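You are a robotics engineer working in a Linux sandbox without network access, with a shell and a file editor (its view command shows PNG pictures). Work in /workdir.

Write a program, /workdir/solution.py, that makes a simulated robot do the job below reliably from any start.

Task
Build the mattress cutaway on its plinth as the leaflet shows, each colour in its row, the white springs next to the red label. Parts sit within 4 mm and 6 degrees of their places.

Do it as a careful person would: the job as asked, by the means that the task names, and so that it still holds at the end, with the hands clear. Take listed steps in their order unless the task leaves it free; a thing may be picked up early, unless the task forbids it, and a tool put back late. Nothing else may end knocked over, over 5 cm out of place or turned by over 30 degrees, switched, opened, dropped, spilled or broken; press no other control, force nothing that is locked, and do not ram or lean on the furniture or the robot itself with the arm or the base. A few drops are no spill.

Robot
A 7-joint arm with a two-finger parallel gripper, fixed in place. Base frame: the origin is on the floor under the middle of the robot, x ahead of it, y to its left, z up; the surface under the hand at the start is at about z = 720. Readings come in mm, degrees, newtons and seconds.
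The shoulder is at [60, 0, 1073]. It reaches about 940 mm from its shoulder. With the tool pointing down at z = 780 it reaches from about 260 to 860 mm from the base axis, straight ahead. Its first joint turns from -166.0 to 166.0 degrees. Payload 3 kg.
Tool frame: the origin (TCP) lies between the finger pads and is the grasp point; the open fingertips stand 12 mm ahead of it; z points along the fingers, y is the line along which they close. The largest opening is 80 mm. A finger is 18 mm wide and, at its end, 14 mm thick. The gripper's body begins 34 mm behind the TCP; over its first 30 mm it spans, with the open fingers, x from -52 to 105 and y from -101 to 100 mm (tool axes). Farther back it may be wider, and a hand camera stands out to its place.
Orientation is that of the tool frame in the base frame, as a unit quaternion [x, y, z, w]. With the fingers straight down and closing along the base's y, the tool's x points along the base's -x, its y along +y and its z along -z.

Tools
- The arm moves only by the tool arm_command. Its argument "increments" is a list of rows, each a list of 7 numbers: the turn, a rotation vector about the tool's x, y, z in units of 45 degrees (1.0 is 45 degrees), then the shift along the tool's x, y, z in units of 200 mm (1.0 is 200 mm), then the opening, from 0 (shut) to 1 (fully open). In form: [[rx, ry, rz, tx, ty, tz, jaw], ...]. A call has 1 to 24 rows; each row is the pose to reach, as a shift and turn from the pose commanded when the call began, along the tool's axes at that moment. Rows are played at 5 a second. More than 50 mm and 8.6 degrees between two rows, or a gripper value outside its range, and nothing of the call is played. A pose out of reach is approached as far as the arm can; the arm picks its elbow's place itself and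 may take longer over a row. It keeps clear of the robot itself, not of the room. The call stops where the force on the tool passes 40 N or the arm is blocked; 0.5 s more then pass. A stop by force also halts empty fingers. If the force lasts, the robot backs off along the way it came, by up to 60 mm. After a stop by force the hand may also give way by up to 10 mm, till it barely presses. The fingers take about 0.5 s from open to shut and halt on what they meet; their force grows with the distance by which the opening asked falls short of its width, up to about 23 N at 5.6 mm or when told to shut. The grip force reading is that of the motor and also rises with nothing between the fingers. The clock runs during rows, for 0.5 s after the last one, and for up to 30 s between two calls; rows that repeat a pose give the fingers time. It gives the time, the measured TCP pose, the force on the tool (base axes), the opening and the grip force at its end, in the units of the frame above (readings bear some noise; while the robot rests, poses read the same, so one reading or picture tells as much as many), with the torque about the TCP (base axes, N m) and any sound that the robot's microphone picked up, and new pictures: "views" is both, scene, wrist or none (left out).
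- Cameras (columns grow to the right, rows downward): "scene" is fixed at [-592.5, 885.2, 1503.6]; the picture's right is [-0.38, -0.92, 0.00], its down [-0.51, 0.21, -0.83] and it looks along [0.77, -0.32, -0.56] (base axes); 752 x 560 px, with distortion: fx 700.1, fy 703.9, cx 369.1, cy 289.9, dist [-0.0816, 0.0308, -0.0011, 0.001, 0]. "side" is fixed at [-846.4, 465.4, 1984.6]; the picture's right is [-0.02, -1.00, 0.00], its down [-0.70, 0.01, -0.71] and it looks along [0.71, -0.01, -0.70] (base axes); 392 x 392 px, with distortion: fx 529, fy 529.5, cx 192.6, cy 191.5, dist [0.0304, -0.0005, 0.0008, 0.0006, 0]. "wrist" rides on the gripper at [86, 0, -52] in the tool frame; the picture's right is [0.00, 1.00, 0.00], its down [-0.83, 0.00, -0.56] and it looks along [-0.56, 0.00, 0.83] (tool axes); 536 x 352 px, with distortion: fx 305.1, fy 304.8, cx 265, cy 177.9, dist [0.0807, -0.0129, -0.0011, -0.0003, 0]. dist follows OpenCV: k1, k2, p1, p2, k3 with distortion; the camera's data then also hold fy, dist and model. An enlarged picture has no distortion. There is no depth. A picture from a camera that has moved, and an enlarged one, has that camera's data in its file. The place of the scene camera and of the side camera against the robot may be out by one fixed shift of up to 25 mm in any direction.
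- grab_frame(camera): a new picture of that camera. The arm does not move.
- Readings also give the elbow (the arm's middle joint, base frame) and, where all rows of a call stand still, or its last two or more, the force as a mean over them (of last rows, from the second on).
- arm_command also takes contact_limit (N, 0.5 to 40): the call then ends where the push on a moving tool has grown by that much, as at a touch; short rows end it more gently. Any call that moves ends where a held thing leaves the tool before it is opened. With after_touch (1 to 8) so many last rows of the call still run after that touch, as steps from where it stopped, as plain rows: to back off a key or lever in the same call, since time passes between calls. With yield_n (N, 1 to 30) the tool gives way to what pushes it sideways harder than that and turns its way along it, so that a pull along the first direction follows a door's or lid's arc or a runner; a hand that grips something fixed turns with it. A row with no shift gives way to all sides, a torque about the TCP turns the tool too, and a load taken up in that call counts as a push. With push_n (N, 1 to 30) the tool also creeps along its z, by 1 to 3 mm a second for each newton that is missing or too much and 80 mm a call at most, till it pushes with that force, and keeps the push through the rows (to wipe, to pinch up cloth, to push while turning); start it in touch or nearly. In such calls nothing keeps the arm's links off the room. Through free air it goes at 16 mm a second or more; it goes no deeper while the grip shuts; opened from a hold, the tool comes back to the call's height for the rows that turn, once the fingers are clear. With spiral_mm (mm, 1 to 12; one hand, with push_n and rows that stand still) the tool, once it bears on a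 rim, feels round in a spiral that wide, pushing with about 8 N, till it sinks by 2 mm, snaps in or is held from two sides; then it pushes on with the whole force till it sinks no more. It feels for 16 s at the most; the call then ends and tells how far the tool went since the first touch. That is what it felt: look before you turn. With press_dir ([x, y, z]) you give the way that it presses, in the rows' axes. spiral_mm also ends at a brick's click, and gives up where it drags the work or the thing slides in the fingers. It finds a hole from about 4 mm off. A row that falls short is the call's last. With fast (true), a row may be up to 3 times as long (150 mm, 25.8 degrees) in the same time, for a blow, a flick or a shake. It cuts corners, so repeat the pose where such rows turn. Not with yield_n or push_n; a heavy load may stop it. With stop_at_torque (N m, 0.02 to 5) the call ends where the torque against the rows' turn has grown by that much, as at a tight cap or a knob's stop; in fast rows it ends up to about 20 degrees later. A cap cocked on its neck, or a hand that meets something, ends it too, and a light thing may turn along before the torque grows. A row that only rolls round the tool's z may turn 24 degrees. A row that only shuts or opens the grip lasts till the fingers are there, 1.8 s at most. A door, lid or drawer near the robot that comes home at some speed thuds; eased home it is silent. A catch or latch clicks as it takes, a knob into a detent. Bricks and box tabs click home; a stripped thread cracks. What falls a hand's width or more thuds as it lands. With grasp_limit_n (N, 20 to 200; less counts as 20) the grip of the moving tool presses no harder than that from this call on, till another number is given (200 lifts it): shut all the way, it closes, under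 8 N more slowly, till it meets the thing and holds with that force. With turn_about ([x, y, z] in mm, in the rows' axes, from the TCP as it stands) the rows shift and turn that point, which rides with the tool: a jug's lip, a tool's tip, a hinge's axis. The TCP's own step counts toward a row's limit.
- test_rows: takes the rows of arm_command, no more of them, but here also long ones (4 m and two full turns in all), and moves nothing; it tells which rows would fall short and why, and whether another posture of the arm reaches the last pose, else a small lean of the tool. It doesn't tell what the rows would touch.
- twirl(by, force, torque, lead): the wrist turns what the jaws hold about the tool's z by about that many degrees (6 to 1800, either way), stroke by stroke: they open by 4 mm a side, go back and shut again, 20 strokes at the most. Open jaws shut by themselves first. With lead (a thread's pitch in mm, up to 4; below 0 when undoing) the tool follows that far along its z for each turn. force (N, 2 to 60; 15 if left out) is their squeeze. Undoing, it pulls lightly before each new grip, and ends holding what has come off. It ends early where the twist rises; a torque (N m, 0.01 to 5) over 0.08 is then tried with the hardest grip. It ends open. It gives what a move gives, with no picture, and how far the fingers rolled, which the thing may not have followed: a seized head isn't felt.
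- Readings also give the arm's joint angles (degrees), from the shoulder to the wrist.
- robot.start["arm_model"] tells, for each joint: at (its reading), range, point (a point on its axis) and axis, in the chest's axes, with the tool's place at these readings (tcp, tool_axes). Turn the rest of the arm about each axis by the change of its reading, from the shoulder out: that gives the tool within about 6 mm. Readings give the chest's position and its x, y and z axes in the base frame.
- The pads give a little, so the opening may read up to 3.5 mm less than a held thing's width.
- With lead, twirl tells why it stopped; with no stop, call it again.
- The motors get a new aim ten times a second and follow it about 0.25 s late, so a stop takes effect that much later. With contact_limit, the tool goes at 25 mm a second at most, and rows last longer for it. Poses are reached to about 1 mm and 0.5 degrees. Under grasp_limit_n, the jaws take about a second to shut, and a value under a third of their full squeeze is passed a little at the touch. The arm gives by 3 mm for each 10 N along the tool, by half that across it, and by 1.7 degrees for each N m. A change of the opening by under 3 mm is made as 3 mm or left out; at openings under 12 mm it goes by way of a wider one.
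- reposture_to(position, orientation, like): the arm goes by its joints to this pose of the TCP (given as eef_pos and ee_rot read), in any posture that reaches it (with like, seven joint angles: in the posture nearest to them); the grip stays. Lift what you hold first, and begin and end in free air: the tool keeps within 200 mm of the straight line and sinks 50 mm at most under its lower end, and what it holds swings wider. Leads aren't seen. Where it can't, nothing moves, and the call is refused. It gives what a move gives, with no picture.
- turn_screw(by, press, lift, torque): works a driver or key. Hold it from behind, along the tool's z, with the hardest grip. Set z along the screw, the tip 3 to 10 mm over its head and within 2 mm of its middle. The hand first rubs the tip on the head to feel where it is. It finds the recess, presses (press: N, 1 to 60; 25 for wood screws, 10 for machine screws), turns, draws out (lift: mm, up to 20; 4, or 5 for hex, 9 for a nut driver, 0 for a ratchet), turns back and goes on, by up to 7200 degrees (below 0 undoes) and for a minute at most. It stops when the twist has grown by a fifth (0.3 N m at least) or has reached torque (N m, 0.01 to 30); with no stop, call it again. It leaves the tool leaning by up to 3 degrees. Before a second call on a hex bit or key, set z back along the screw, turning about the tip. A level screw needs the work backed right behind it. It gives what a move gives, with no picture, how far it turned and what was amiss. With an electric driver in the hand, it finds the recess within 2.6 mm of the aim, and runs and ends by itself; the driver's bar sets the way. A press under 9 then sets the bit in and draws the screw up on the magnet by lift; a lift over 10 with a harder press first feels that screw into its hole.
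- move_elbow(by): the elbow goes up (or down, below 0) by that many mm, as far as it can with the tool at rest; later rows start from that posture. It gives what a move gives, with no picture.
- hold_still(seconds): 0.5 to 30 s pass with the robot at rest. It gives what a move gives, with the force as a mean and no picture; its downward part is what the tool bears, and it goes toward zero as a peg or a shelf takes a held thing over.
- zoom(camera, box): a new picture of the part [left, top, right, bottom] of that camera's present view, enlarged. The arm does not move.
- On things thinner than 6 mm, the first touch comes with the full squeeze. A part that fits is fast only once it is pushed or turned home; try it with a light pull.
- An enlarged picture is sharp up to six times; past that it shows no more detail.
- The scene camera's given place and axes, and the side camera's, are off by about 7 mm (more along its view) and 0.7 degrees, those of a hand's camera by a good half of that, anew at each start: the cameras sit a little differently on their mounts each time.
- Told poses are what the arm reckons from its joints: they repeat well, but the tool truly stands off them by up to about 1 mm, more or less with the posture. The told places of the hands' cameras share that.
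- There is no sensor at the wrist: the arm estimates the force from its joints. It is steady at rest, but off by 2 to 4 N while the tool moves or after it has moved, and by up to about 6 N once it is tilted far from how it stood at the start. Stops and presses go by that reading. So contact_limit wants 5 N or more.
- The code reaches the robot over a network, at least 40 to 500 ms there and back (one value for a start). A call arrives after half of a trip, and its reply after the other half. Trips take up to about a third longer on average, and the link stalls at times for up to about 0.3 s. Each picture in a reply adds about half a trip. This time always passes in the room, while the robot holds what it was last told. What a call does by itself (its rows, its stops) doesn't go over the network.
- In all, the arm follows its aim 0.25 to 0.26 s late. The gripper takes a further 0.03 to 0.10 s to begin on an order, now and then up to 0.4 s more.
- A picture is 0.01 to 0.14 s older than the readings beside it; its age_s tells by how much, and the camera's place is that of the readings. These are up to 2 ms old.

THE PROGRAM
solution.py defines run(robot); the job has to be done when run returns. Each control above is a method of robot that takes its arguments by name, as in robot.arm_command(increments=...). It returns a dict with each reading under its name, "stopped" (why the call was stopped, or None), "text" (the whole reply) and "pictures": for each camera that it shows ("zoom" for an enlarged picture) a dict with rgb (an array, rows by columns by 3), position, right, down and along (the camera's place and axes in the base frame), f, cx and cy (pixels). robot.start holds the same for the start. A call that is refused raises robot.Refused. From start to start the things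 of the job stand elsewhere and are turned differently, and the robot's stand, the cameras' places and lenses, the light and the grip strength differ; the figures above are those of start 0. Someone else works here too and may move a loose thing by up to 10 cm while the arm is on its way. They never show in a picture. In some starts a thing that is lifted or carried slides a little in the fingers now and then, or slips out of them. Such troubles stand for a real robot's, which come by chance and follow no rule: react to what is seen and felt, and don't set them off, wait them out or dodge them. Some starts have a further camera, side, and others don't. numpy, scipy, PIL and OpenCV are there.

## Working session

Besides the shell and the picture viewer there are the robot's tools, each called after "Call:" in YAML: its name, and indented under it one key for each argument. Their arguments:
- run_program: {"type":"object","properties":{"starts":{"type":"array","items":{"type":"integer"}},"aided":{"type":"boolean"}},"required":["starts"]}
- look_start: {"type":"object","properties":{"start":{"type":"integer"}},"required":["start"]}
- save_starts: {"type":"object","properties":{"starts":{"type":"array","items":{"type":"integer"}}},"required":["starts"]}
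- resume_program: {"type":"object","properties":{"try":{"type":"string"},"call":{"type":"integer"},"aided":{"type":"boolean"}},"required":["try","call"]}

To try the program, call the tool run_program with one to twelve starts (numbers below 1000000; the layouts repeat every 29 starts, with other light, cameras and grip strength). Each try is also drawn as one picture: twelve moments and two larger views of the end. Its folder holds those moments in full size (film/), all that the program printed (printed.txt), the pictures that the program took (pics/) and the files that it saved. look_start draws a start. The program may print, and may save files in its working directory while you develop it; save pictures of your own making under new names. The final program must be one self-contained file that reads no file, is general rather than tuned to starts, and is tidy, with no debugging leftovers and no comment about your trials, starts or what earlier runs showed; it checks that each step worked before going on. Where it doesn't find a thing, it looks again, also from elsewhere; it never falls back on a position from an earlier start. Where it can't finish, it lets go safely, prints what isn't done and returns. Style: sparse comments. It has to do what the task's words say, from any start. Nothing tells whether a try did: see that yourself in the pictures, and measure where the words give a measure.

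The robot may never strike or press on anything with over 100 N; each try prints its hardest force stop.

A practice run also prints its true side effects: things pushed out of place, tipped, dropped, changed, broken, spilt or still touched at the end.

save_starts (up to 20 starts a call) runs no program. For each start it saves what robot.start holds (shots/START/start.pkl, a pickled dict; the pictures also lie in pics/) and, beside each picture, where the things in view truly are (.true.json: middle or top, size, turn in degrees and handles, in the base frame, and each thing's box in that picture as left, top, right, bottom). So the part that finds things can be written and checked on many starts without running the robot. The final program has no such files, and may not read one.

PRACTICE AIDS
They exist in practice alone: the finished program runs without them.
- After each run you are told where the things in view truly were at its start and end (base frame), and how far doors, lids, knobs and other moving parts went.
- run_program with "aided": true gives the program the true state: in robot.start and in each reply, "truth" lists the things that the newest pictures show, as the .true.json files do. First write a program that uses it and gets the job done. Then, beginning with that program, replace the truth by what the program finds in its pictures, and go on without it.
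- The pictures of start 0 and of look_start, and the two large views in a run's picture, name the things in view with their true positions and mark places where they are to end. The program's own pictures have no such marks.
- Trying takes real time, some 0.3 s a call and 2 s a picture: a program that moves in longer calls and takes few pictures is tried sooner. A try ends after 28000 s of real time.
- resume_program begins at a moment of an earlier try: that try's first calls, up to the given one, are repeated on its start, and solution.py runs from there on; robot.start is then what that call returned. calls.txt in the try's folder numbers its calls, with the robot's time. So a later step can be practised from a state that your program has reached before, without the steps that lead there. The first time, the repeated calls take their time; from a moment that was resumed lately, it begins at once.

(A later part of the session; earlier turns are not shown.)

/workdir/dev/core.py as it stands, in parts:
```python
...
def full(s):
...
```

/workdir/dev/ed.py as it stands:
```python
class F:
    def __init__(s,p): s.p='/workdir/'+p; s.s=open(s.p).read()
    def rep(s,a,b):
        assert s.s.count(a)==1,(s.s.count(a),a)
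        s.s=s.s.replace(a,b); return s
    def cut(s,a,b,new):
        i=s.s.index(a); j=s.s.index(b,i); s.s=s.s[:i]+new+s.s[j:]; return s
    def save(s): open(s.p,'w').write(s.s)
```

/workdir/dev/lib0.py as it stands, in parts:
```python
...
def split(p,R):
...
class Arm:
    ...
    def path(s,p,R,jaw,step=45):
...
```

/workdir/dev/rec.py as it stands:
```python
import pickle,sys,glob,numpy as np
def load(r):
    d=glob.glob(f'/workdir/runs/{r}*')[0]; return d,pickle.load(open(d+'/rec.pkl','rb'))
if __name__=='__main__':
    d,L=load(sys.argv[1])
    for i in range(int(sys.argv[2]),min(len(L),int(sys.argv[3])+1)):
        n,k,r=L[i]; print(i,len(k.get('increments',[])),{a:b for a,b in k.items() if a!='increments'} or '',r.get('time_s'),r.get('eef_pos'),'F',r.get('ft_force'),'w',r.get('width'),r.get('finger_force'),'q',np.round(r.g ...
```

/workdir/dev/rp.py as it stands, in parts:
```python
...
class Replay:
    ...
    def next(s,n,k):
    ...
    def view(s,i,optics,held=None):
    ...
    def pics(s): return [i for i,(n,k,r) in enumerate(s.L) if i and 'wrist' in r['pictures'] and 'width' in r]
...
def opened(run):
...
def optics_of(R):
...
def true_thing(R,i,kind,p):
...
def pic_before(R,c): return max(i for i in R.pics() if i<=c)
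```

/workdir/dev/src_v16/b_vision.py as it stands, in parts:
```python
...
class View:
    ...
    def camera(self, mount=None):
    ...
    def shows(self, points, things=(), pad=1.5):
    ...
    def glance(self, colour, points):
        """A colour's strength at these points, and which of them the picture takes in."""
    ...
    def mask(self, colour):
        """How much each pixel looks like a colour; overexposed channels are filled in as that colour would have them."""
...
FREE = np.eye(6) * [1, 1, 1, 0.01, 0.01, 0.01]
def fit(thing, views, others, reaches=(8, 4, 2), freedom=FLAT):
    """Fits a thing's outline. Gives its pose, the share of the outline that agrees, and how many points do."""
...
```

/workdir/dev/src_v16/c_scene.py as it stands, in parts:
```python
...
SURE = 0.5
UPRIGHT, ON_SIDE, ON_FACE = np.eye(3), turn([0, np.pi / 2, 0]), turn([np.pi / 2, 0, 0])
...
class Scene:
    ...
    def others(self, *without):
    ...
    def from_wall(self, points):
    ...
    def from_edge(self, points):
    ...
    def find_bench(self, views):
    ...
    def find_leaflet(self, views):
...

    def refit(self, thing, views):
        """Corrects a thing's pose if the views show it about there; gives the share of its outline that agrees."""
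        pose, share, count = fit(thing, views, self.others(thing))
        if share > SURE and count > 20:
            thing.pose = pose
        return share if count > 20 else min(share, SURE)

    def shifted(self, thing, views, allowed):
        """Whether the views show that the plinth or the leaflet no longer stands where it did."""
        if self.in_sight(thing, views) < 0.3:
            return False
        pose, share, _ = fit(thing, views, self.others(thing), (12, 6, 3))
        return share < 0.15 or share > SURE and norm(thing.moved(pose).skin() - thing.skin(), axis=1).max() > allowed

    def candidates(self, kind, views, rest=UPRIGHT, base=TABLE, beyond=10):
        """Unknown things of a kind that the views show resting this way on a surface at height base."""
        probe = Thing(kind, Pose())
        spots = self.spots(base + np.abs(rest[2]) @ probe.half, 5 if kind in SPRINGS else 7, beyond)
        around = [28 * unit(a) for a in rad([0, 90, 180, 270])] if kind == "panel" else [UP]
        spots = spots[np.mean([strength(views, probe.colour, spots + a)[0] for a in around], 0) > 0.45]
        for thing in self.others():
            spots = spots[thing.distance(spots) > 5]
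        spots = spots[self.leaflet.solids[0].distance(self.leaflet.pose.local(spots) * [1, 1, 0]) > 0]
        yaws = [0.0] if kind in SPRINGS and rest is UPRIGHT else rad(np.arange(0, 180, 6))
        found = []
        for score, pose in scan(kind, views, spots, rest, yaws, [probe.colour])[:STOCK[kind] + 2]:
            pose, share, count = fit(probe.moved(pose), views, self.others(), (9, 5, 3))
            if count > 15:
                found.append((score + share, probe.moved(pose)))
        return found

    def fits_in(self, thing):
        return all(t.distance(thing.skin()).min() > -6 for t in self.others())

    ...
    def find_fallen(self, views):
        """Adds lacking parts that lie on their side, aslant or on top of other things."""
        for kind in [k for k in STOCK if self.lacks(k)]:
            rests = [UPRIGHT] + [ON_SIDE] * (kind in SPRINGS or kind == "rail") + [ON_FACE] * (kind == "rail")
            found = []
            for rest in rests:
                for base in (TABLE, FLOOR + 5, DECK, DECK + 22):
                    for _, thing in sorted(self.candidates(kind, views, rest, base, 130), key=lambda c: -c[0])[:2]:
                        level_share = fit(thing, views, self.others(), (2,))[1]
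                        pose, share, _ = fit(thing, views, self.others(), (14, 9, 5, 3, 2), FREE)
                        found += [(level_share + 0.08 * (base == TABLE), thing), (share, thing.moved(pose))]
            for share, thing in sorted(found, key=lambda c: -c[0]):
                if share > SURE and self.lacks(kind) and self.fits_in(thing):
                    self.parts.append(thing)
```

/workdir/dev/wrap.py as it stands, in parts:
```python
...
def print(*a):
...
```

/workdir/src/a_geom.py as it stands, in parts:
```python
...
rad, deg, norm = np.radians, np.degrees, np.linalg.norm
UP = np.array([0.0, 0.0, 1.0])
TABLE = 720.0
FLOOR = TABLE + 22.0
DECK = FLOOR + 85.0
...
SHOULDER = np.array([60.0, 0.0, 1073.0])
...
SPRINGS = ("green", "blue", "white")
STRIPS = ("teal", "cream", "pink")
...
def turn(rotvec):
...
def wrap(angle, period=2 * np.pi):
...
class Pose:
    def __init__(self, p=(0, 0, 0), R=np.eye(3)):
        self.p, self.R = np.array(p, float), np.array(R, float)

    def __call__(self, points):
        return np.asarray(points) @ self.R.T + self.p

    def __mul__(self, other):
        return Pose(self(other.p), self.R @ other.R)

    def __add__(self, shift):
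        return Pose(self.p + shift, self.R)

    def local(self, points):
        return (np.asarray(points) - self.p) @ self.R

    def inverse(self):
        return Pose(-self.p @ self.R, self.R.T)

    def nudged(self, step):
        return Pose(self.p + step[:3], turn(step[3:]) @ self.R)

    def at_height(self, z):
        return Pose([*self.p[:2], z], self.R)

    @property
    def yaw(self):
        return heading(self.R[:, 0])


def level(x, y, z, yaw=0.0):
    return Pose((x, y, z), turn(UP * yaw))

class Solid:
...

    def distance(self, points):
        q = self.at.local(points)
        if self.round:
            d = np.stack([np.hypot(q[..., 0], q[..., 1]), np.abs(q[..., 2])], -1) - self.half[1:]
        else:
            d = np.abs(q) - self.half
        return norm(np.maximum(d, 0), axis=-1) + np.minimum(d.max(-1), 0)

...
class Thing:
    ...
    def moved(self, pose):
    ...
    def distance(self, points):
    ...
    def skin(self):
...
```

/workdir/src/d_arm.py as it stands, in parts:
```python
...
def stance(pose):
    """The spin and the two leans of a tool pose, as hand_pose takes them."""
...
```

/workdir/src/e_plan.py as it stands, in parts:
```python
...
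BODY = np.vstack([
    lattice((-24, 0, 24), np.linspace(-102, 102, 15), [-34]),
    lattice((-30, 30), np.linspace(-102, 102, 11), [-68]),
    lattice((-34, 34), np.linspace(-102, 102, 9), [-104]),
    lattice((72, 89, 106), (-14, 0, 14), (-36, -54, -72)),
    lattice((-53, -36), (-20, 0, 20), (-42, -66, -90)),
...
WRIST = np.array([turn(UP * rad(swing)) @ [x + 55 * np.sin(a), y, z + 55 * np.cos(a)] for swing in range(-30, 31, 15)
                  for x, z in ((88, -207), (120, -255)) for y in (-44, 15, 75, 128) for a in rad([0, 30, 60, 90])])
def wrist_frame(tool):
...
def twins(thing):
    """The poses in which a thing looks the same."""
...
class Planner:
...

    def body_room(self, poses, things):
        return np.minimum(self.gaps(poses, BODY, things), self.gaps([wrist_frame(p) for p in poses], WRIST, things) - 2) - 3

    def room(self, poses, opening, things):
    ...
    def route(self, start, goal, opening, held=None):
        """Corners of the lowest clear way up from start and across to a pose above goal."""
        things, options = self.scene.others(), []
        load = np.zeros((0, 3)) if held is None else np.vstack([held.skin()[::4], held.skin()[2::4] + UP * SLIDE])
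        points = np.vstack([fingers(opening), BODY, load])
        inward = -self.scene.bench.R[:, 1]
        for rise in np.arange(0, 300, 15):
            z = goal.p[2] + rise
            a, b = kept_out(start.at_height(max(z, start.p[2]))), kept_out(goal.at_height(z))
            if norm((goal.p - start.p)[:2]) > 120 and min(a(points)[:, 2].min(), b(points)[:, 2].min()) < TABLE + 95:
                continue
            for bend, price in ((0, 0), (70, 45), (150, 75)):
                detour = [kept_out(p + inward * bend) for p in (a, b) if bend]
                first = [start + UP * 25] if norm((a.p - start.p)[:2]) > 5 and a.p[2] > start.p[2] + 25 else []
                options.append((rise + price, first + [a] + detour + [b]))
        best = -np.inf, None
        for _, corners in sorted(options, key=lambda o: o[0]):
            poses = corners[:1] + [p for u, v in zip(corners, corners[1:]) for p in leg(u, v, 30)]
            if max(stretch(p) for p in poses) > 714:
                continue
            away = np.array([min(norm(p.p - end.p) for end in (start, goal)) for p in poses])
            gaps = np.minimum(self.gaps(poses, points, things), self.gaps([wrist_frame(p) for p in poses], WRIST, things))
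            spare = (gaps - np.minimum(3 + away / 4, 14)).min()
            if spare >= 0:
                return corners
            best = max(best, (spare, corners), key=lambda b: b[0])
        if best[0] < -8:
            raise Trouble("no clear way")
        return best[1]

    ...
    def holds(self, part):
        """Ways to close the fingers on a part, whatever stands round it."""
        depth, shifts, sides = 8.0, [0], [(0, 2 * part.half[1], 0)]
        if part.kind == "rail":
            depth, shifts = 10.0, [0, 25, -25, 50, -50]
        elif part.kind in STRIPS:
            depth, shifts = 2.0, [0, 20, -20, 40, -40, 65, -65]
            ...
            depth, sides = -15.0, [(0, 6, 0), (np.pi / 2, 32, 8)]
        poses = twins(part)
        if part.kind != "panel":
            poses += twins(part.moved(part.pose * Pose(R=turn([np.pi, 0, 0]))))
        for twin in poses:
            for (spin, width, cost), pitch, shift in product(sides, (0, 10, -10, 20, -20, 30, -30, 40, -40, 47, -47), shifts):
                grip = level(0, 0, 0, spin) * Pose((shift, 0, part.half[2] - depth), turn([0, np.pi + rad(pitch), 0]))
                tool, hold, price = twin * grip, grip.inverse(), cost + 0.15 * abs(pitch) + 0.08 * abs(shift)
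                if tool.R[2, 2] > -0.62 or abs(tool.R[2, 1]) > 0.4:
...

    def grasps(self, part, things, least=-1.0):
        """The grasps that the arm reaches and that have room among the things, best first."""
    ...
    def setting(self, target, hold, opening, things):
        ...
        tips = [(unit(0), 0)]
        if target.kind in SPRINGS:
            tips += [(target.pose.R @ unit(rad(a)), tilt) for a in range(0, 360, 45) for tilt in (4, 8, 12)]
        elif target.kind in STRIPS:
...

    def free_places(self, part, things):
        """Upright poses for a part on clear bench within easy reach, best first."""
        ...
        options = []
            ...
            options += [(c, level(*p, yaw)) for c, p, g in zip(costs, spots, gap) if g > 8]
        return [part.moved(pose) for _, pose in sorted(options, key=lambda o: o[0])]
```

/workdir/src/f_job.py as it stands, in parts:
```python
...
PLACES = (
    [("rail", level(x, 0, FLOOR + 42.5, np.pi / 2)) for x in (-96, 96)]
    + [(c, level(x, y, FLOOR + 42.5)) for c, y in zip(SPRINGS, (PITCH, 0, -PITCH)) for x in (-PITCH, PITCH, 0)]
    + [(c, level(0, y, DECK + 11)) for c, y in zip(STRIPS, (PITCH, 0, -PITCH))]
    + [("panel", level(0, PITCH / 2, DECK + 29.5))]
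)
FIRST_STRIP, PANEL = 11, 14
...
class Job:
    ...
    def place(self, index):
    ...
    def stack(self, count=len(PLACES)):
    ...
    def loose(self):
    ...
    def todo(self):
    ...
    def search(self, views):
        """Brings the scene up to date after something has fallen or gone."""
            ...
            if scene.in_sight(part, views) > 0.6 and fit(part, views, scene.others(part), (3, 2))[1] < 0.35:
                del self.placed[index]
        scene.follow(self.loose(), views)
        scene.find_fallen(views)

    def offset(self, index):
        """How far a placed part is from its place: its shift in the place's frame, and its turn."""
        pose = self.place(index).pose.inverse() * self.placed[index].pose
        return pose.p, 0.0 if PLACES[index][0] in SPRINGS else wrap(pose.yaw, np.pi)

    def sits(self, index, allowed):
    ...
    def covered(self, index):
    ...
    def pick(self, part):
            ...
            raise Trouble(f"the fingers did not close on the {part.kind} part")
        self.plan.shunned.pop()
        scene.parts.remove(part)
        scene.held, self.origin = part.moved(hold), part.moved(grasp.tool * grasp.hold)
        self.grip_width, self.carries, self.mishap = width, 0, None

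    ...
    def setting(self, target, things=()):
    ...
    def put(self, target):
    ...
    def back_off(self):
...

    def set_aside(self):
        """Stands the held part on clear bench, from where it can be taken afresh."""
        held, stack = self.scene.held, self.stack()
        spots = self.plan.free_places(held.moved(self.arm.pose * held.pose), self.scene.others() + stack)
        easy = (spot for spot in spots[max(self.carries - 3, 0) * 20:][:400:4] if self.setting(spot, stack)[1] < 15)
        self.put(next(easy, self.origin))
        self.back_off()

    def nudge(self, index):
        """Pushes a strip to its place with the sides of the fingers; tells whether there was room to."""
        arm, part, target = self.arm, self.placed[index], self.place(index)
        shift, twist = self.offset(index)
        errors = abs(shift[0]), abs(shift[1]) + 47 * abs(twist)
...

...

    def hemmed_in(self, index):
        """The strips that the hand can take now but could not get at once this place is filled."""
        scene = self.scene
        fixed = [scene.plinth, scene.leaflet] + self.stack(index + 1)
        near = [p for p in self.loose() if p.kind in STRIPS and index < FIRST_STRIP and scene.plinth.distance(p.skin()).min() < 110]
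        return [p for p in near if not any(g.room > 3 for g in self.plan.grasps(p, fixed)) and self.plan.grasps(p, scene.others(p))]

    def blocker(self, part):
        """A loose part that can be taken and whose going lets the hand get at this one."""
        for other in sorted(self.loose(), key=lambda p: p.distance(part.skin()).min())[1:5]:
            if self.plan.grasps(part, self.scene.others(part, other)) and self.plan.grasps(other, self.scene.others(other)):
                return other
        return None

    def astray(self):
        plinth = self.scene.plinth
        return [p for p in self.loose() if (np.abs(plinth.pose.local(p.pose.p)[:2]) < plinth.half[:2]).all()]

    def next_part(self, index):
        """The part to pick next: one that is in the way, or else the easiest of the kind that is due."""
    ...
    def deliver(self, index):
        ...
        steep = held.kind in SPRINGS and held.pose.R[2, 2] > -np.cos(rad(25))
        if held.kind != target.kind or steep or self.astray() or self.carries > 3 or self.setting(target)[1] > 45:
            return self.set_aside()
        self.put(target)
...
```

```bash
cd /workdir/dev; cat > lay.py <<'E'
from rp import *
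def _make():
    out={}
    for s in range(29):
        run=[d for d in sorted(glob.glob('/workdir/runs/0[12]*')) if int(d.split('start')[1])%29==s and os.path.exists(d+'/rec.pkl')][-1].split('/')[-1]
        R=opened(run); o,pl=optics_of(R); V=[R.view(i,o) for i in R.pics()[:8]]; V=[v for v in V if abs(v.tool.p[2]-1173)<6]
        sc=Scene(); assert sc.find_bench(V) and sc.find_leaflet(V)
        out[s]=(sc.bench.p,sc.bench.R,sc.bench_half,sc.leaflet.pose.p,sc.leaflet.pose.R)
    pickle.dump(out,open('/workdir/dev/lay.pkl','wb'))
if not os.path.exists('/workdir/dev/lay.pkl'): _make()
LAY=pickle.load(open('/workdir/dev/lay.pkl','rb'))
def job_of(s):
    T=full(s) or full(s+29) or full(s+58); j=Job.__new__(Job); sc=j.scene=Scene(); j.plan=Planner(sc); j.placed={}; j.tries=[0]*15; j.carries=0
    p,Rm,sc.bench_half,lp,lR=LAY[s]; sc.bench=Pose(p,Rm); sc.leaflet=Thing('leaflet',Pose(lp,lR)); sc.plinth=T[0]; sc.parts=T[1:]
    return j
E
cat > t20.py <<'E'
from lay import *
import lay, core, rp
W=WRIST.copy()
def best(j,p,things):
    g=j.plan.grasps(p,things); return '%.0f/%.1f/%s'%(g[0].cost,g[0].room,np.round(deg(stance(g[0].tool))[1:]).astype(int)) if g else 'NONE'
for s in range(29):
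    j=job_of(s); sc=j.scene; out=[]
    for p in sc.parts:
        idx=max(i for i,(k,_) in enumerate(PLACES) if k==p.kind); later=[k for k,_ in PLACES[idx:]]
        things=[sc.plinth,sc.leaflet]+j.stack(idx)+[q for q in sc.parts if q is not p and q.kind in later]
        WRIST[:]=W; a=best(j,p,things); WRIST[:]=[0,0,-300]; b=best(j,p,things)
        if a!=b: out.append((p.kind,b,a))
    print(s,out)
E
time python3 t20.py
```

```text
0 [('blue', '11/6.0/[40 -6]', '11/6.0/[30 -4]')]
1 [('panel', '6/9.0/[ 8 -6]', '8/5.3/[ 8 -6]')]
2 []
3 []
4 []
5 []
6 [('panel', '3/9.0/[0 0]', '5/6.1/[0 0]')]
7 []
8 [('panel', '16/9.0/[30  1]', '17/9.0/[20  0]')]
9 []
10 []
11 [('panel', '8/9.0/[30 -3]', '8/9.0/[20 -2]')]
12 []
13 []
14 []
15 []
16 [('panel', '16/9.0/[30 -2]', '17/7.8/[20 -1]')]
17 []
18 []
19 []
20 []
21 []
22 [('panel', '9/9.0/[30 -4]', 'NONE')]
23 []
24 []
25 []
26 [('panel', '10/9.0/[ 12 -28]', '14/9.0/[18  8]')]
27 [('panel', '6/9.0/[20  1]', '6/9.0/[10  1]')]
28 []
real	3m11.165s
user	3m29.495s
sys	0m0.564s
```

```bash
cd /workdir; python3 - <<'E'
import sys; sys.path.insert(0,'dev')
from ed import F
f=F('src/e_plan.py')
f.rep('''    def body_room(self, poses, things):
        return np.minimum(self.gaps(poses, BODY, things), self.gaps([wrist_frame(p) for p in poses], WRIST, things) - 2) - 3
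''','''    def wrist_room(self, poses, things):
        """The wrist fills only part of the space that it may swing through, so an overlap counts for less."""
        gaps = self.gaps([wrist_frame(p) for p in poses], WRIST, things) - 5
        return np.maximum(gaps, gaps / 4)

    def body_room(self, poses, things):
        return np.minimum(self.gaps(poses, BODY, things) - 3, self.wrist_room(poses, things))
''')
f.rep('''self.gaps([wrist_frame(p) for p in poses], WRIST, things))
            spare''','''self.wrist_room(poses, things) + 3)
            spare''')
f.save()
f=F('src/f_job.py')
f.cut('''    def hemmed_in(''','''    def blocker(''','''    def hemmed_in(self, index):
        """The flat parts that the hand can take now but could not get at once this place is filled."""
        scene = self.scene
        fixed = [scene.plinth, scene.leaflet] + self.stack(index + 1)
        later = [p for p in self.loose() if p.kind in [kind for kind, _ in PLACES[max(index + 1, FIRST_STRIP):]]]
        return [p for p in later if not any(g.room > 3 for g in self.plan.grasps(p, fixed)) and self.plan.grasps(p, scene.others(p))]

''')
f.save()
E
cd dev; cat > t21.py <<'E'
from rp import *
for d in sorted(glob.glob('/workdir/runs/0[12][0-9]_*')):
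    run=d.split('/')[-1]
    if run[:3] not in('019','021'): continue
    R=opened(run); m=[re.search(r'insp c(\d+) 14',l) for l in R.dev]; m=[int(x[1]) for x in m if x]
    if not m: continue
    o,pl=optics_of(R); idx=[i for i in R.pics() if i<=m[-1]][-4:]; V=[R.view(i,o) for i in idx]
    pl.pose=fit(pl,V,[Thing(k,pl.pose.at_height(0)*p) for k,p in PLACES],(6,3,2))[0]
    st=[Thing(k,pl.pose.at_height(0)*p) for k,p in PLACES]; st[14].pose=fit(st[14],V,[])[0]; out=[]
    for i in(11,12):
        t=st[i]; oth=[x for x in st[11:] if x is not t]
        pose,share,n=fit(t,V,oth,(12,6,3)); q=t.pose.inverse()*pose
        try: tt=true_thing(R,idx[-1],t.kind,t.pose.p); w=t.pose.inverse()*tt.pose; tr='%s %.1f'%(np.round(w.p[:2],1),deg(wrap(w.yaw,np.pi)))
        except: tr='?'
        out.append('%s %s %.1f sh %.2f n %d | true %s'%(t.kind,np.round(q.p[:2],1),deg(q.yaw),share,n,tr))
    print(run,*out,sep='  ')
E
python3 t21.py
```

```text
019_start145  teal [0. 0.] -0.0 sh 0.00 n 0 | true [0.5 0.9] -0.0  cream [0. 0.] -0.0 sh 0.00 n 0 | true [ 0.2 -0.7] -0.0
019_start146  teal [-0.3 -0.4] 0.1 sh 0.98 n 105 | true [-0.8  0.7] 0.5  cream [-0.5 -3.4] -0.0 sh 1.00 n 13 | true [-1.  0.] -0.5
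019_start147  teal [-0.6  0.1] -0.3 sh 1.00 n 111 | true [-0.4 -0.4] 0.2  cream [-0.3 -1.4] -0.4 sh 0.88 n 15 | true [ 0.  -1.1] 0.2
019_start151  teal [0.4 0.6] 0.0 sh 0.96 n 105 | true [0.7 0.6] -0.4  cream [0.3 4.2] -0.2 sh 1.00 n 12 | true [0.3 0.7] -0.4
019_start154  teal [0.8 0.5] -0.0 sh 0.96 n 112 | true [0.3 0.7] 0.4  cream [-0.2  2.5] 0.1 sh 1.00 n 12 | true [-0.4 -0.4] 0.4
019_start156  teal [0.9 0.5] 0.3 sh 1.00 n 94 | true [-0.3  0.7] 0.5  cream [1.6 2.9] 0.4 sh 1.00 n 14 | true [0.4 1.6] 0.5
019_start169  teal [0. 0.] 0.0 sh 0.00 n 0 | true [-0.5  0.7] 0.5  cream [0. 0.] 0.0 sh 0.00 n 0 | true [ 0.1 -0.5] 0.5
019_start170  teal [-0.1 -2.2] -0.0 sh 1.00 n 59 | true [ 1.3 -0.2] -0.1  cream [-1.3 -1.7] -0.4 sh 0.00 n 0 | true [-0.4  0.2] -0.1
019_start171  teal [ 1.2 -3.7] 0.2 sh 1.00 n 13 | true [ 1.  -0.4] 0.2  cream [ 1.4 -1.1] 0.2 sh 0.94 n 17 | true [ 1.3 -0.7] 0.2
019_start172  teal [ 0.1 -4. ] -0.1 sh 1.00 n 12 | true [ 0.3 -0.1] 0.0  cream [ 0.5 -2.3] -0.1 sh 1.00 n 13 | true [ 0.1 -0.5] 0.0
019_start173  teal [-0.4 -3.2] 0.4 sh 0.92 n 12 | true [-0.5 -0.4] 0.7  cream [ 0.6 -1.2] -0.2 sh 1.00 n 12 | true [ 0.6 -0.3] -0.3
021_start190  teal [0. 0.] -0.0 sh 0.00 n 0 | true [-4.7 11.7] -7.8  cream [1.1 2.5] 0.1 sh 1.00 n 18 | true [ 1.4 -1.3] 0.2
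021_start191  teal [-0.2 -0.3] -0.1 sh 0.96 n 105 | true [ 0.7 -0.1] -0.4  cream [ 0.1 -1. ] -0.2 sh 1.00 n 12 | true [ 0.9 -0.9] -0.4
021_start192  teal [ 0.5 -4.2] 0.4 sh 1.00 n 12 | true [ 0.8 -0.6] -0.2  cream [ 1.1 -0.1] 0.5 sh 0.88 n 14 | true [1.4 0.3] -0.2
021_start193  teal [0. 0.] -0.0 sh 0.00 n 0 | true [ 0.3 -0. ] -0.3  cream [-1.8 -3.7] 0.1 sh 1.00 n 14 | true [-0.2 -0.2] -0.3
021_start194  teal [ 1.6 -2.3] 0.2 sh 1.00 n 14 | true [1.5 0.8] -0.1  cream [0.8 1.7] 0.0 sh 1.00 n 14 | true [0.7 0.3] -0.1
021_start195  teal [-0.   0.3] 0.0 sh 0.98 n 61 | true [ 0.6 -0.1] -0.0  cream [0.7 1.6] 0.1 sh 0.93 n 13 | true [1.1 0.1] -0.0
021_start196  teal [0. 0.] -0.0 sh 0.00 n 0 | true [-2.5  8.7] -6.8  cream [0. 0.] -0.0 sh 0.00 n 0 | true [-0.6 -2.4] 0.2
021_start197  teal [-0.1 -3.1] 0.3 sh 0.92 n 12 | true [-0.5 -0.3] 0.6  cream [-0.4 -1.2] 0.1 sh 0.92 n 12 | true [ 0.  -0.7] 0.6
021_start198  teal [0. 0.] -0.0 sh 0.00 n 0 | true [ 0.5 -1.8] -0.2  cream [0. 0.] -0.0 sh 0.00 n 0 | true [-0.2 -1.7] 0.8
021_start199  teal [0.9 0.3] -0.2 sh 1.00 n 69 | true [-0.2  0.2] 0.0  cream [ 0.8 -2.6] -0.2 sh 1.00 n 24 | true [-0.4  0.4] 0.0
021_start206  teal [-1.6 -4.6] -0.3 sh 1.00 n 14 | true [-0.9  0.4] 0.4  cream [ 0.7 -3.5] -0.0 sh 1.00 n 13 | true [ 1.2 -0.2] -0.6
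021_start212  teal [0.3 0.8] 0.1 sh 0.97 n 109 | true [-0.3  1.3] 0.2  cream [0.3 5.4] 0.1 sh 1.00 n 12 | true [-0.1  0.2] 0.2
```

```bash
cd /workdir/dev; cat > t22.py <<'E'
from rp import *
def juts(part,views,others,by=5):
    rim=part.solids[0].points[part.solids[0].points[:,2]>=part.half[2]]
    points=part.pose(rim+np.sign(rim)*(np.abs(rim)>=0.989*part.half)*[by+1,by+.3,0]); out=[]
    for v in views:
        beyond=points+(points-v.camera().p)*0.3
        seen=v.shows(points,others,0)&v.shows(beyond,[part],3)
        out.append((int(seen.sum()),int((v.glance(part.colour,points)[0][seen]>0.6).sum())))
    return out
for d in sorted(glob.glob('/workdir/runs/0[12][0-9]_*')):
    run=d.split('/')[-1]
    if run[:3] not in('019','021'): continue
    R=opened(run); m=[re.search(r'insp c(\d+) 14',l) for l in R.dev]; m=[int(x[1]) for x in m if x]
    if not m: continue
    o,pl=optics_of(R); idx=[i for i in R.pics() if i<=m[-1]][-4:]; V=[R.view(i,o) for i in idx]
    pl.pose=fit(pl,V,[Thing(k,pl.pose.at_height(0)*p) for k,p in PLACES],(6,3,2))[0]
    st=[Thing(k,pl.pose.at_height(0)*p) for k,p in PLACES]; st[14].pose=fit(st[14],V,[])[0]
    print(run,*[juts(st[i],V,[x for x in st[11:] if x is not st[i]]) for i in(11,12)])
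E
python3 t22.py
```

```text
019_start145 [(43, 0), (43, 0), (2, 0), (0, 0)] [(0, 0), (1, 0), (1, 0), (1, 0)]
019_start146 [(43, 0), (1, 0), (13, 0), (2, 0)] [(43, 0), (43, 0), (11, 0), (0, 0)]
019_start147 [(43, 0), (0, 0), (12, 0), (1, 0)] [(43, 0), (43, 0), (11, 0), (0, 0)]
019_start151 [(0, 0), (11, 0), (12, 0), (19, 0)] [(43, 0), (11, 0), (11, 0), (43, 0)]
019_start154 [(40, 0), (12, 0), (11, 0), (43, 0)] [(0, 0), (11, 0), (11, 0), (1, 0)]
019_start156 [(0, 0), (11, 0), (13, 0), (0, 0)] [(43, 0), (11, 0), (11, 0), (43, 0)]
019_start169 [(43, 0), (0, 0), (11, 0), (0, 0)] [(43, 0), (2, 0), (11, 0), (2, 0)]
019_start170 [(43, 0), (2, 0), (43, 0), (0, 0)] [(0, 0), (0, 0), (1, 0), (0, 0)]
019_start171 [(43, 0), (0, 0), (11, 0), (11, 0)] [(43, 0), (43, 0), (11, 0), (11, 0)]
019_start172 [(43, 0), (0, 0), (11, 0), (42, 0)] [(43, 0), (2, 0), (11, 1), (1, 0)]
019_start173 [(43, 0), (43, 0), (11, 0), (0, 0)] [(43, 0), (0, 0), (11, 4), (2, 0)]
021_start190 [(43, 29), (43, 31), (3, 0), (0, 0)] [(43, 0), (0, 0), (3, 0), (2, 0)]
021_start191 [(14, 0), (43, 0), (2, 0), (12, 0)] [(43, 0), (0, 0), (0, 0), (11, 1)]
021_start192 [(43, 0), (11, 0), (0, 0), (11, 0)] [(43, 0), (11, 0), (43, 0), (11, 0)]
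021_start193 [(40, 0), (11, 0), (11, 0), (0, 0)] [(43, 0), (11, 0), (11, 0), (43, 0)]
021_start194 [(43, 0), (43, 0), (11, 0), (0, 0)] [(43, 0), (40, 0), (11, 0), (2, 0)]
021_start195 [(41, 0), (12, 0), (0, 0), (11, 0)] [(43, 0), (11, 0), (43, 0), (11, 2)]
021_start196 [(43, 26), (0, 0), (11, 0), (0, 0)] [(43, 0), (2, 0), (11, 0), (2, 0)]
021_start197 [(43, 0), (43, 0), (11, 0), (0, 0)] [(43, 0), (22, 0), (11, 0), (2, 0)]
021_start198 [(43, 0), (0, 0), (11, 0), (0, 0)] [(43, 0), (2, 0), (11, 1), (2, 0)]
021_start199 [(0, 0), (1, 0), (43, 0), (0, 0)] [(0, 0), (0, 0), (1, 0), (0, 0)]
021_start206 [(43, 0), (11, 0), (11, 0), (1, 0)] [(43, 0), (11, 0), (11, 1), (43, 0)]
021_start212 [(0, 0), (12, 0), (11, 0), (43, 0)] [(0, 0), (11, 0), (11, 0), (1, 0)]
```

```bash
cd /workdir; python3 - <<'E'
import sys; sys.path.insert(0,'dev')
from ed import F
f=F('src/c_scene.py')
f.rep('''    def refit(self, thing, views):
        """Corrects a thing's pose if the views show it about there; gives the share of its outline that agrees."""
        pose, share, count = fit(thing, views, self.others(thing))
        if share > SURE and count > 20:
            thing.pose = pose
        return share if count > 20 else min(share, SURE)
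''','''    def refit(self, thing, views):
        """Corrects a thing's pose if the views show it about there; gives the share of its outline that agrees."""
        pose, share, count = fit(thing, views, self.others(thing))
        if share < 0.8 and thing.kind in STRIPS:
            wider = fit(thing, views, self.others(thing), (22, 14, 8, 4, 2))
            pose, share, count = wider if wider[1] > share + 0.1 else (pose, share, count)
        if share > SURE and count > 20:
            thing.pose = pose
        return share if count > 20 else min(share, SURE)

    def juts(self, strip, views):
        """Whether a strip's colour shows beside the outline that it should keep to."""
        rim = strip.solids[0].points[strip.solids[0].points[:, 2] >= strip.half[2]]
        points = strip.pose(rim + np.sign(rim) * (np.abs(rim) > 0.98 * strip.half) * [6, 5.3, 0])
        for view in views:
            behind = points + (points - view.camera().p) * 0.3
            seen = view.shows(points, self.others(strip), 0) & view.shows(behind, [strip], 3)
            if (view.glance(strip.colour, points)[0][seen] > 0.6).sum() > 7:
                return True
        return False
''')
f.save()
f=F('src/f_job.py')
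f.rep('''        scene.find_fallen(views)

''','''        scene.find_fallen(views)
        for part, index in product(self.astray(), self.todo()):
            due = index not in self.placed and part.kind == PLACES[index][0] == PLACES[self.todo()[0]][0]
            if due and np.all(np.abs(self.place(index).pose.local(part.pose.p)) < ((25, 25, 4) if part.kind in STRIPS else 4)):
                self.placed[index], self.inspected = part, False

''')
f.rep('''                        del self.placed[index]
        self.inspected = True
''','''                        del self.placed[index]
            if PANEL in self.placed and self.tries[PANEL] < 3:
                if any(scene.juts(self.place(i), views, p) for i, p in self.placed.items() if i >= FIRST_STRIP and self.covered(i)):
                    del self.placed[PANEL]
        self.inspected = True
''')
f.rep('''        self.plan.shunned.pop()
        scene.parts.remove(part)
''','''        self.plan.shunned.pop()
        self.inspected = part not in self.astray()
        scene.parts.remove(part)
''')
f.rep('''        if held.kind != target.kind or steep or self.astray() or self.carries > 3 or self.setting(target)[1] > 45:
''','''        ready = held.kind == target.kind and self.inspected and not self.astray()
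        if not ready or steep or self.carries > 3 or self.setting(target)[1] > 45:
''')
f.rep('''            if PANEL in self.placed and self.tries[PANEL] < 3:
                if any(scene.juts(self.place(i), views, p) for i, p in self.placed.items() if i >= FIRST_STRIP and self.covered(i)):
                    del self.placed[PANEL]
''','''            beneath = [self.place(i) for i in self.placed if i >= FIRST_STRIP and self.covered(i)]
            if self.tries[PANEL] < 3 and any(scene.juts(strip, views) for strip in beneath):
                del self.placed[PANEL]
''')
f.save()
f=F('src/c_scene.py')
f.rep('''            seen = view.shows(points, self.others(strip), 0) & view.shows(behind, [strip], 3)''','''            seen = view.shows(points, [p for p in self.parts if p.kind != strip.kind], 0) & view.shows(behind, [strip], 3)''')
f.save()
E
cd dev; cat > t22.py <<'E'
from rp import *
for d in sorted(glob.glob('/workdir/runs/0[12][0-9]_*')):
    run=d.split('/')[-1]
    if run[:3] not in sys.argv[1:]: continue
    R=opened(run); m=[re.search(r'insp c(\d+) 14',l) for l in R.dev]; m=[int(x[1]) for x in m if x]
    if not m: continue
    o,pl=optics_of(R); idx=[i for i in R.pics() if i<=m[-1]][-4:]; V=[R.view(i,o) for i in idx]
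    pl.pose=fit(pl,V,[Thing(k,pl.pose.at_height(0)*p) for k,p in PLACES],(6,3,2))[0]
    st=[Thing(k,pl.pose.at_height(0)*p) for k,p in PLACES]; st[14].pose=fit(st[14],V,[])[0]; sc=Scene(); sc.parts=st
    print(run,*[sc.juts(st[i],V) for i in(11,12)],end=' | ')
E
python3 t22.py 018 019 021; cd ..; dev/build.sh wrap
```

```text
018_start120 False False | 018_start121 False False | 018_start123 False False | 018_start124 False False | 018_start126 False False | 018_start127 False False | 018_start128 False False | 018_start129 False False | 018_start130 False False | 018_start131 False False | 019_start145 False False | 019_start146 False False | 019_start147 False False | 019_start151 False False | 019_start154 False False | 019_start156 False False | 019_start169 False False | 019_start170 False False | 019_start171 False False | 019_start172 False False | 019_start173 False False | 021_start190 True False | 021_start191 False False | 021_start192 False False | 021_start193 False False | 021_start194 False False | 021_start195 False False | 021_start196 True False | 021_start197 False False | 021_start198 False False | 021_start199 False False | 021_start206 False False | 021_start212 False False | 1513 solution.py
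```

```bash
cd /workdir/dev; cat > t23.py <<'E'
from rp import *
R=opened('020_start179'); o,pl=optics_of(R); idx=[i for i in R.pics() if 162<i<=187]; print(idx)
ims=[R.view(i,o).picture['rgb'][...,::-1] for i in idx[:3]+idx[5:7]+[pic_before(R,234)]]
cv2.imwrite('a.jpg',np.vstack([np.hstack(ims[:3]),np.hstack(ims[3:6])]))
for i in idx[:3]: print([(t['centre'],t['tilt'],t['yaw'],t['foot_top_z']) for t in R.L[i][2]['truth'] if t['tilt']>3])
E
python3 t23.py
```

```text
[168, 170, 172, 175, 177, 179, 181, 183, 185, 187]
[([496.0, 335.0, 776.0], 109, 144.0, [740.0, 812.0])]
[([496.0, 335.0, 776.0], 109, 144.0, [740.0, 812.0])]
[([496.0, 335.0, 776.0], 109, 144.0, [740.0, 812.0])]
```

View /workdir/dev/a.jpg

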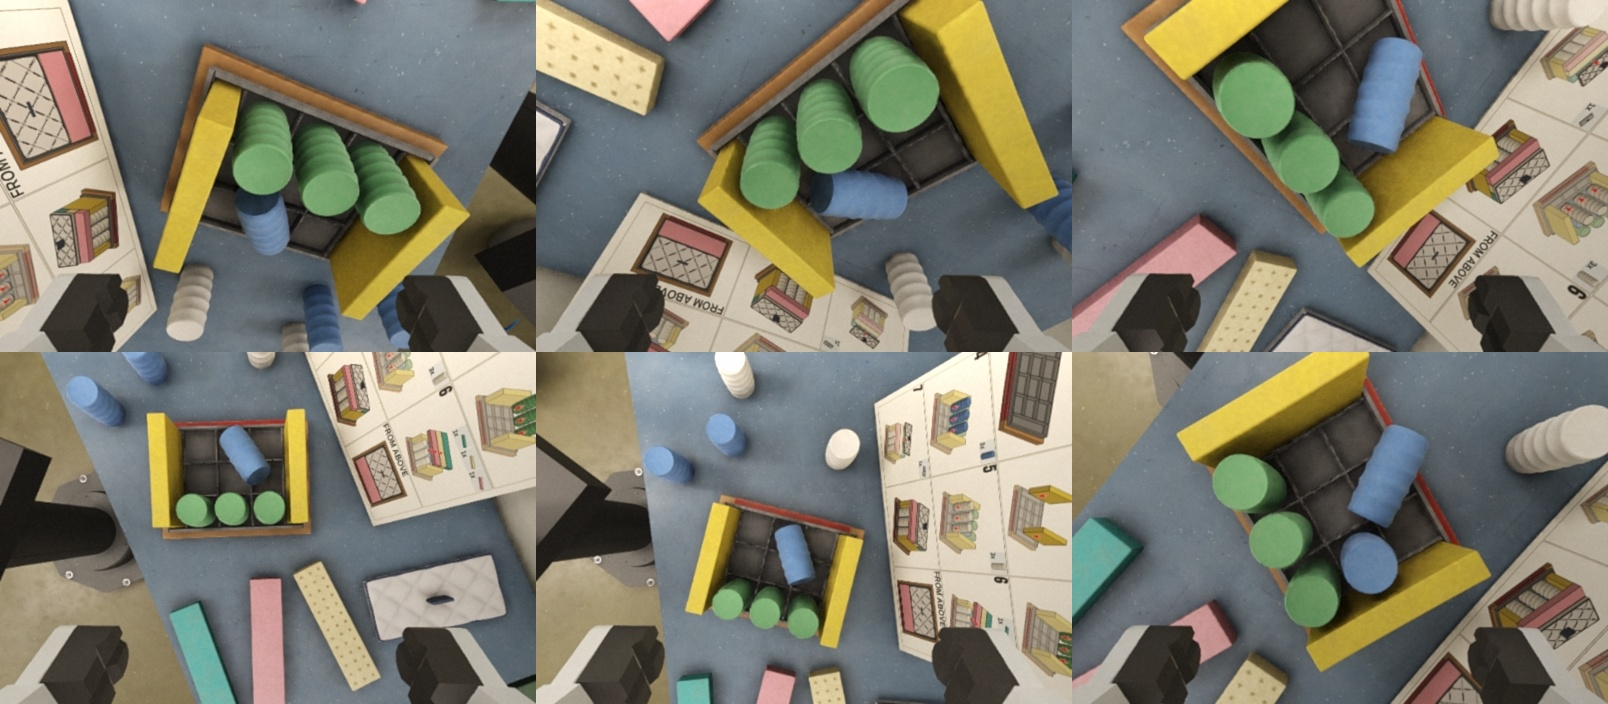

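```bash
cd /workdir/dev; cat > t24.py <<'E'
from lay import *
R=opened('020_start179'); o,pl=optics_of(R); V=[R.view(i,o) for i in (168,170,172)]
j=job_of(179%29); sc=j.scene; sc.plinth=pl
sc.parts=j.stack(5)+[p for p in sc.parts if p.kind not in('rail','green','blue')]
for rest in (UPRIGHT,ON_SIDE):
  for base in (TABLE,FLOOR+5,DECK):
    t0=time.time()
    for m,t in sorted(sc.candidates('blue',V,rest,base,130),key=lambda c:-c[0])[:2]:
        pose,share,n=fit(t,V,sc.others(),(14,9,5,3,2),FREE); q=t.moved(pose)
        print(rest[2,2],base,'%.2f'%m,np.round(t.pose.p),'->',np.round(pose.p),np.round(pose.R[:,2],2),'%.2f'%share,n,[round(x.distance(q.skin()).min()) for x in sc.others() if x.distance(q.skin()).min()<0],'%.1fs'%(time.time()-t0))
E
python3 t24.py
```

```text
1.0 720.0 1.36 [299. 415. 762.] -> [299. 414. 763.] [-0.02  0.01  1.  ] 0.95 61 [] 0.5s
1.0 720.0 0.97 [256. 442. 762.] -> [278. 429. 764.] [-0.63  0.44  0.63] 0.73 40 [] 0.6s
1.0 747.0 1.28 [297. 417. 790.] -> [295. 418. 778.] [-0.13  0.13  0.98] 0.87 48 [] 0.3s
1.0 747.0 0.91 [299. 413. 790.] -> [299. 415. 763.] [-0.02  0.02  1.  ] 0.86 54 [] 0.4s
6.123233995736766e-17 720.0 1.27 [262. 438. 743.] -> [284. 424. 757.] [-0.63  0.45  0.63] 0.68 38 [] 0.3s
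6.123233995736766e-17 720.0 1.21 [217. 465. 743.] -> [278. 429. 794.] [-0.59  0.39  0.71] 0.63 32 [] 0.5s
6.123233995736766e-17 747.0 1.53 [276. 430. 770.] -> [277. 429. 778.] [-0.59  0.39  0.7 ] 0.71 42 [] 0.4s
6.123233995736766e-17 747.0 1.11 [261. 439. 770.] -> [280. 427. 781.] [-0.63  0.4   0.66] 0.78 42 [] 0.5s
```

```bash
cd /workdir/dev; cat > t24.py <<'E'
from lay import *
R=opened('020_start179'); o,pl=optics_of(R); V=[R.view(i,o) for i in (168,170,172)]
j=job_of(179%29); sc=j.scene; sc.plinth=pl
blues=[p for p in sc.parts if p.kind=='blue']; print([p.pose.p for p in blues],R.L[158][2]['eef_pos'])
sc.parts=j.stack(5)+[p for p in sc.parts if p.kind not in('rail','green') and norm(p.pose.p[:2]-R.L[158][2]['eef_pos'][:2])>10]
print([v.glance('blue',np.array([[496,335,771.]])) for v in V], o.gain)
for rest in (UPRIGHT,ON_SIDE):
  for base in (TABLE,FLOOR+5,DECK):
    t0=time.time()
    for m,t in sorted(sc.candidates('blue',V,rest,base,130),key=lambda c:-c[0])[:2]:
        pose,share,n=fit(t,V,sc.others(),(14,9,5,3,2),FREE); q=t.moved(pose)
        print(rest[2,2],base,'%.2f'%m,np.round(t.pose.p),'->',np.round(pose.p),np.round(pose.R[:,2],2),'%.2f'%share,n,[round(x.distance(q.skin()).min()) for x in sc.others() if x.distance(q.skin()).min()<0],'%.1fs'%(time.time()-t0))
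cv2.imwrite('a.jpg',np.hstack([v.mask('blue')*255 for v in V]))
E
python3 t24.py
```

```text
[array([257. , 325. , 762.5]), array([291. , 669. , 762.5]), array([298. , 416. , 762.5])] [290.0, 668.6, 797.3]
[(array([1.], dtype=float32), array([ True])), (array([1.], dtype=float32), array([ True])), (array([1.], dtype=float32), array([ True]))] [0.95 1.03 1.15]
1.0 720.0 0.59 [501. 319. 762.] -> [498. 332. 772.] [ 0.09 -0.33  0.94] 0.26 33 [-8] 0.2s
1.0 747.0 0.90 [331. 394. 790.] -> [294. 418. 759.] [ 0.05 -0.02  1.  ] 0.00 0 [-6] 0.2s
1.0 747.0 0.43 [474. 349. 790.] -> [486. 353. 797.] [0.37 0.12 0.92] 0.25 50 [-2] 0.3s
6.123233995736766e-17 747.0 1.07 [499. 337. 770.] -> [496. 334. 776.] [-0.78  0.54 -0.32] 0.79 140 [-8] 0.4s
6.123233995736766e-17 747.0 0.86 [311. 405. 770.] -> [276. 431. 739.] [-0.82  0.56  0.09] 0.00 0 [-22] 0.5s[ WARN:0@1.876] global loadsave.cpp:1063 imwrite_ Unsupported depth image for selected encoder is fallbacked to CV_8U.
```

```bash
cd /workdir; cp -r src dev/src_v17; python3 - <<'E'
import sys; sys.path.insert(0,'dev')
from ed import F
f=F('src/a_geom.py')
f.rep('''    def distance(self, points):
        q = self.pose.local(points)
''','''    @property
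    def fallen(self):
        return abs(self.pose.R[2, 2]) < 0.9

    def distance(self, points):
        q = self.pose.local(points)
''')
f.save()
f=F('src/c_scene.py')
f.rep('''        return all(t.distance(thing.skin()).min() > -6 for t in self.others())''','''        return all(t.distance(thing.skin()).min() > (-13 if t is self.plinth else -6) for t in self.others())''')
f.rep('''        for thing in self.others():
            spots = spots[thing.distance(spots) > 5]
''','''        gaps = np.min([thing.distance(spots) for thing in self.others()], 0)
        spots = spots[(gaps > 5) & ((base == TABLE) | (gaps < probe.half.max() + 10))]
''')
f.rep('''                        found += [(level_share + 0.08 * (base == TABLE), thing), (share, thing.moved(pose))]
''','''                        doubt = 0.2 * (self.from_edge(pose.p) < 0)
                        found += [(level_share + 0.08 * (base == TABLE) - doubt, thing), (share - doubt, thing.moved(pose))]
''')
f.save()
f=F('src/e_plan.py')
f.rep('''        poses = twins(part)
        if part.kind != "panel":
''','''        pitches = [0, 10, 20, 30, 40, 47] + [65, 78, 90] * (part.kind in SPRINGS and part.fallen)
        poses = twins(part)
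        if part.kind != "panel":
''')
f.rep('''product(sides, (0, 10, -10, 20, -20, 30, -30, 40, -40, 47, -47), shifts):
                grip = level(0, 0, 0, spin) * Pose((shift, 0, part.half[2] - depth), turn([0, np.pi + rad(pitch), 0]))
''','''product(sides, pitches + [-p for p in pitches[1:]], shifts):
                height = part.half[2] - depth if abs(pitch) < 50 else 10
                grip = level(0, 0, 0, spin) * Pose((shift, 0, height), turn([0, np.pi + rad(pitch), 0]))
''')
f.rep('''        if target.kind in SPRINGS:
            tips +=''','''        if target.kind in SPRINGS and not target.fallen:
            tips +=''')
f.cut('''    def free_places(''','''        return [part.moved(pose) for _, pose''','''    def free_places(self, part, things, rest):
        """Poses for a part resting this way on clear bench within easy reach, best first."""
        scene = self.scene
        spots = scene.spots(TABLE + np.abs(rest[2]) @ part.half, 14)
        radius = norm((spots - SHOULDER)[:, :2], axis=1)
        spots = spots[(radius > 320) & (radius < 760) & (scene.from_edge(spots) > 35)]
        prices = norm((spots - part.pose.p)[:, :2], axis=1) / 150 + sum(8 * (t.distance(spots) < 220) for t in things if t.fallen)
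        options, ample = [], 70 if rest is UPRIGHT else 160
        for yaw in rad([0] if part.kind in SPRINGS and rest is UPRIGHT else np.arange(0, 180, 30)):
            R = turn(UP * yaw) @ rest
            rim = (spots[:, None] + part.solids[0].points[::4] @ R.T) * [1, 1, 0] + UP * (TABLE + 8)
            gap = np.min([t.distance(rim).min(1) for t in things] + [scene.from_wall(rim).min(1), scene.from_edge(rim).min(1) + 30], 0)
            options += [(c, Pose(p, R)) for c, p, g in zip(prices + 300 / np.clip(gap, 1, ample), spots, gap) if g > 8]
''')
f.save()
f=F('src/f_job.py')
f.cut('''    def set_aside(self):''','''    def nudge(''','''    def set_aside(self):
        """Stands the held part on clear bench, from where it can be taken afresh. A spring held crosswise is laid down."""
        held, stack, plan = self.scene.held, self.stack(), self.plan
        things, crosswise = self.scene.others() + stack, held.pose.R[2, 2] > -0.6
        spots = plan.free_places(held.moved(self.arm.pose * held.pose), things, ON_SIDE if crosswise else UPRIGHT)
        easy = (spot for spot in spots[max(self.carries - 3, 0) * 20:][:700:7] if self.setting(spot, stack)[1] < 15)
        if crosswise:
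            easy = (spot for spot in easy if any(g.hold.R[2, 2] < -0.6 and g.cost < 14 for g in plan.grasps(spot, things)))
        self.put(next(easy, self.origin))
        self.back_off()

''')
f.cut('''    def blocker(''','''    def astray(''','''    def blocker(self, part):
        """A loose part that can be taken and stands in the way of the least obstructed grasp on this one."""
        scene, plan, loose = self.scene, self.plan, [p for p in self.loose() if p is not part]
        grasps = plan.grasps(part, scene.others(part, *loose))[:80]
        in_way = [[p for p in loose if plan.room([g.tool], g.width + 5, [p])[0] < 0] for g in grasps]
        for _, parts in sorted(zip(grasps, in_way), key=lambda pair: pair[0].cost + 10 * len(pair[1]))[:4]:
            for other in parts:
                if plan.grasps(other, scene.others(other)):
                    return other
        return None

''')
f.save()
E
cd dev; cat > t25.py <<'E'
from lay import *
import random
rng=np.random.default_rng(int(sys.argv[1])); res=[]
for trial in range(int(sys.argv[2])):
    s=int(rng.integers(29)); j=job_of(s); sc=j.scene; n=int(rng.integers(2,11)); j.placed={}
    for i in range(n):
        p=next(p for p in sc.parts if p.kind==PLACES[i][0] and p not in j.placed.values()); p.pose=j.place(i).pose; j.placed[i]=p
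    part=next(p for p in j.loose() if p.kind==PLACES[n][0]); o=part.pose.p
    for _ in range(200):
        c=o+(sc.plinth.pose.p-o)*rng.uniform(0,.6)+rng.normal(0,35,3); c[2]=743.2; q=part.moved(Pose(c,turn(UP*rng.uniform(0,6.3))@ON_SIDE))
        if all(t.distance(q.skin()).min()>0 for t in sc.others(part)) and sc.from_edge(c)>20: break
    part.pose=q.pose; log=[]; t0=time.time()
    class A: pass
    j.arm=A()
    for k in range(7):
        g=j.plan.grasps(part,sc.others(part)); tgt=part
        if not g:
            tgt=j.blocker(part)
            if tgt is None: log.append('STUCK %d'%len(j.plan.grasps(part,sc.others(part),-6))); break
            g=j.plan.grasps(tgt,sc.others(tgt))
        g=g[0]; j.arm.pose=g.tool; sc.parts.remove(tgt); sc.held=tgt.moved(g.hold); j.origin=tgt; j.grip_width=g.width; j.carries=1; got=[]
        j.put=lambda t: got.append(t); j.back_off=lambda: None; j.set_aside(); new=got[0]; sc.parts.append(new); sc.held=None
        log.append('%s p%d c%.0f%s'%('self' if tgt is part else tgt.kind,deg(np.arccos(-g.hold.R[2,2])),g.cost,' ORIGIN' if new is tgt else ''))
        if tgt is part:
            part=new
            if not part.fallen: log.append('OK'); break
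    print(s,n,np.round(q.pose.p),log,'%.0fs'%(time.time()-t0),flush=True)
E
(python3 t25.py 1 16 > /tmp/a.txt &  python3 t25.py 2 16 > /tmp/b.txt; wait); cat /tmp/a.txt /tmp/b.txt
```

```text
Traceback (most recent call last):
  File "/workdir/dev/t25.py", line 16, in <module>
    g=j.plan.grasps(part,sc.others(part)); tgt=part
  File "/workdir/src/e_plan.py", line 170, in grasps
    for grasp in self.holds(part):
                 ~~~~~~~~~~^^^^^^
  File "/workdir/src/e_plan.py", line 148, in holds
    pitches = [0, 10, 20, 30, 40, 47] + [65, 78, 90] * (part.kind in SPRINGS and part.fallen)
                                        ~~~~~~~~~~~~~^~~~~~~~~~~~~~~~~~~~~~~~~~~~~~~~~~~~~~~~
TypeError: can't multiply sequence by non-int of type 'numpy.bool'
Traceback (most recent call last):
  File "/workdir/dev/t25.py", line 16, in <module>
    g=j.plan.grasps(part,sc.others(part)); tgt=part
  File "/workdir/src/e_plan.py", line 170, in grasps
    for grasp in self.holds(part):
                 ~~~~~~~~~~^^^^^^
  File "/workdir/src/e_plan.py", line 148, in holds
    pitches = [0, 10, 20, 30, 40, 47] + [65, 78, 90] * (part.kind in SPRINGS and part.fallen)
                                        ~~~~~~~~~~~~~^~~~~~~~~~~~~~~~~~~~~~~~~~~~~~~~~~~~~~~~
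TypeError: can't multiply sequence by non-int of type 'numpy.bool'
```

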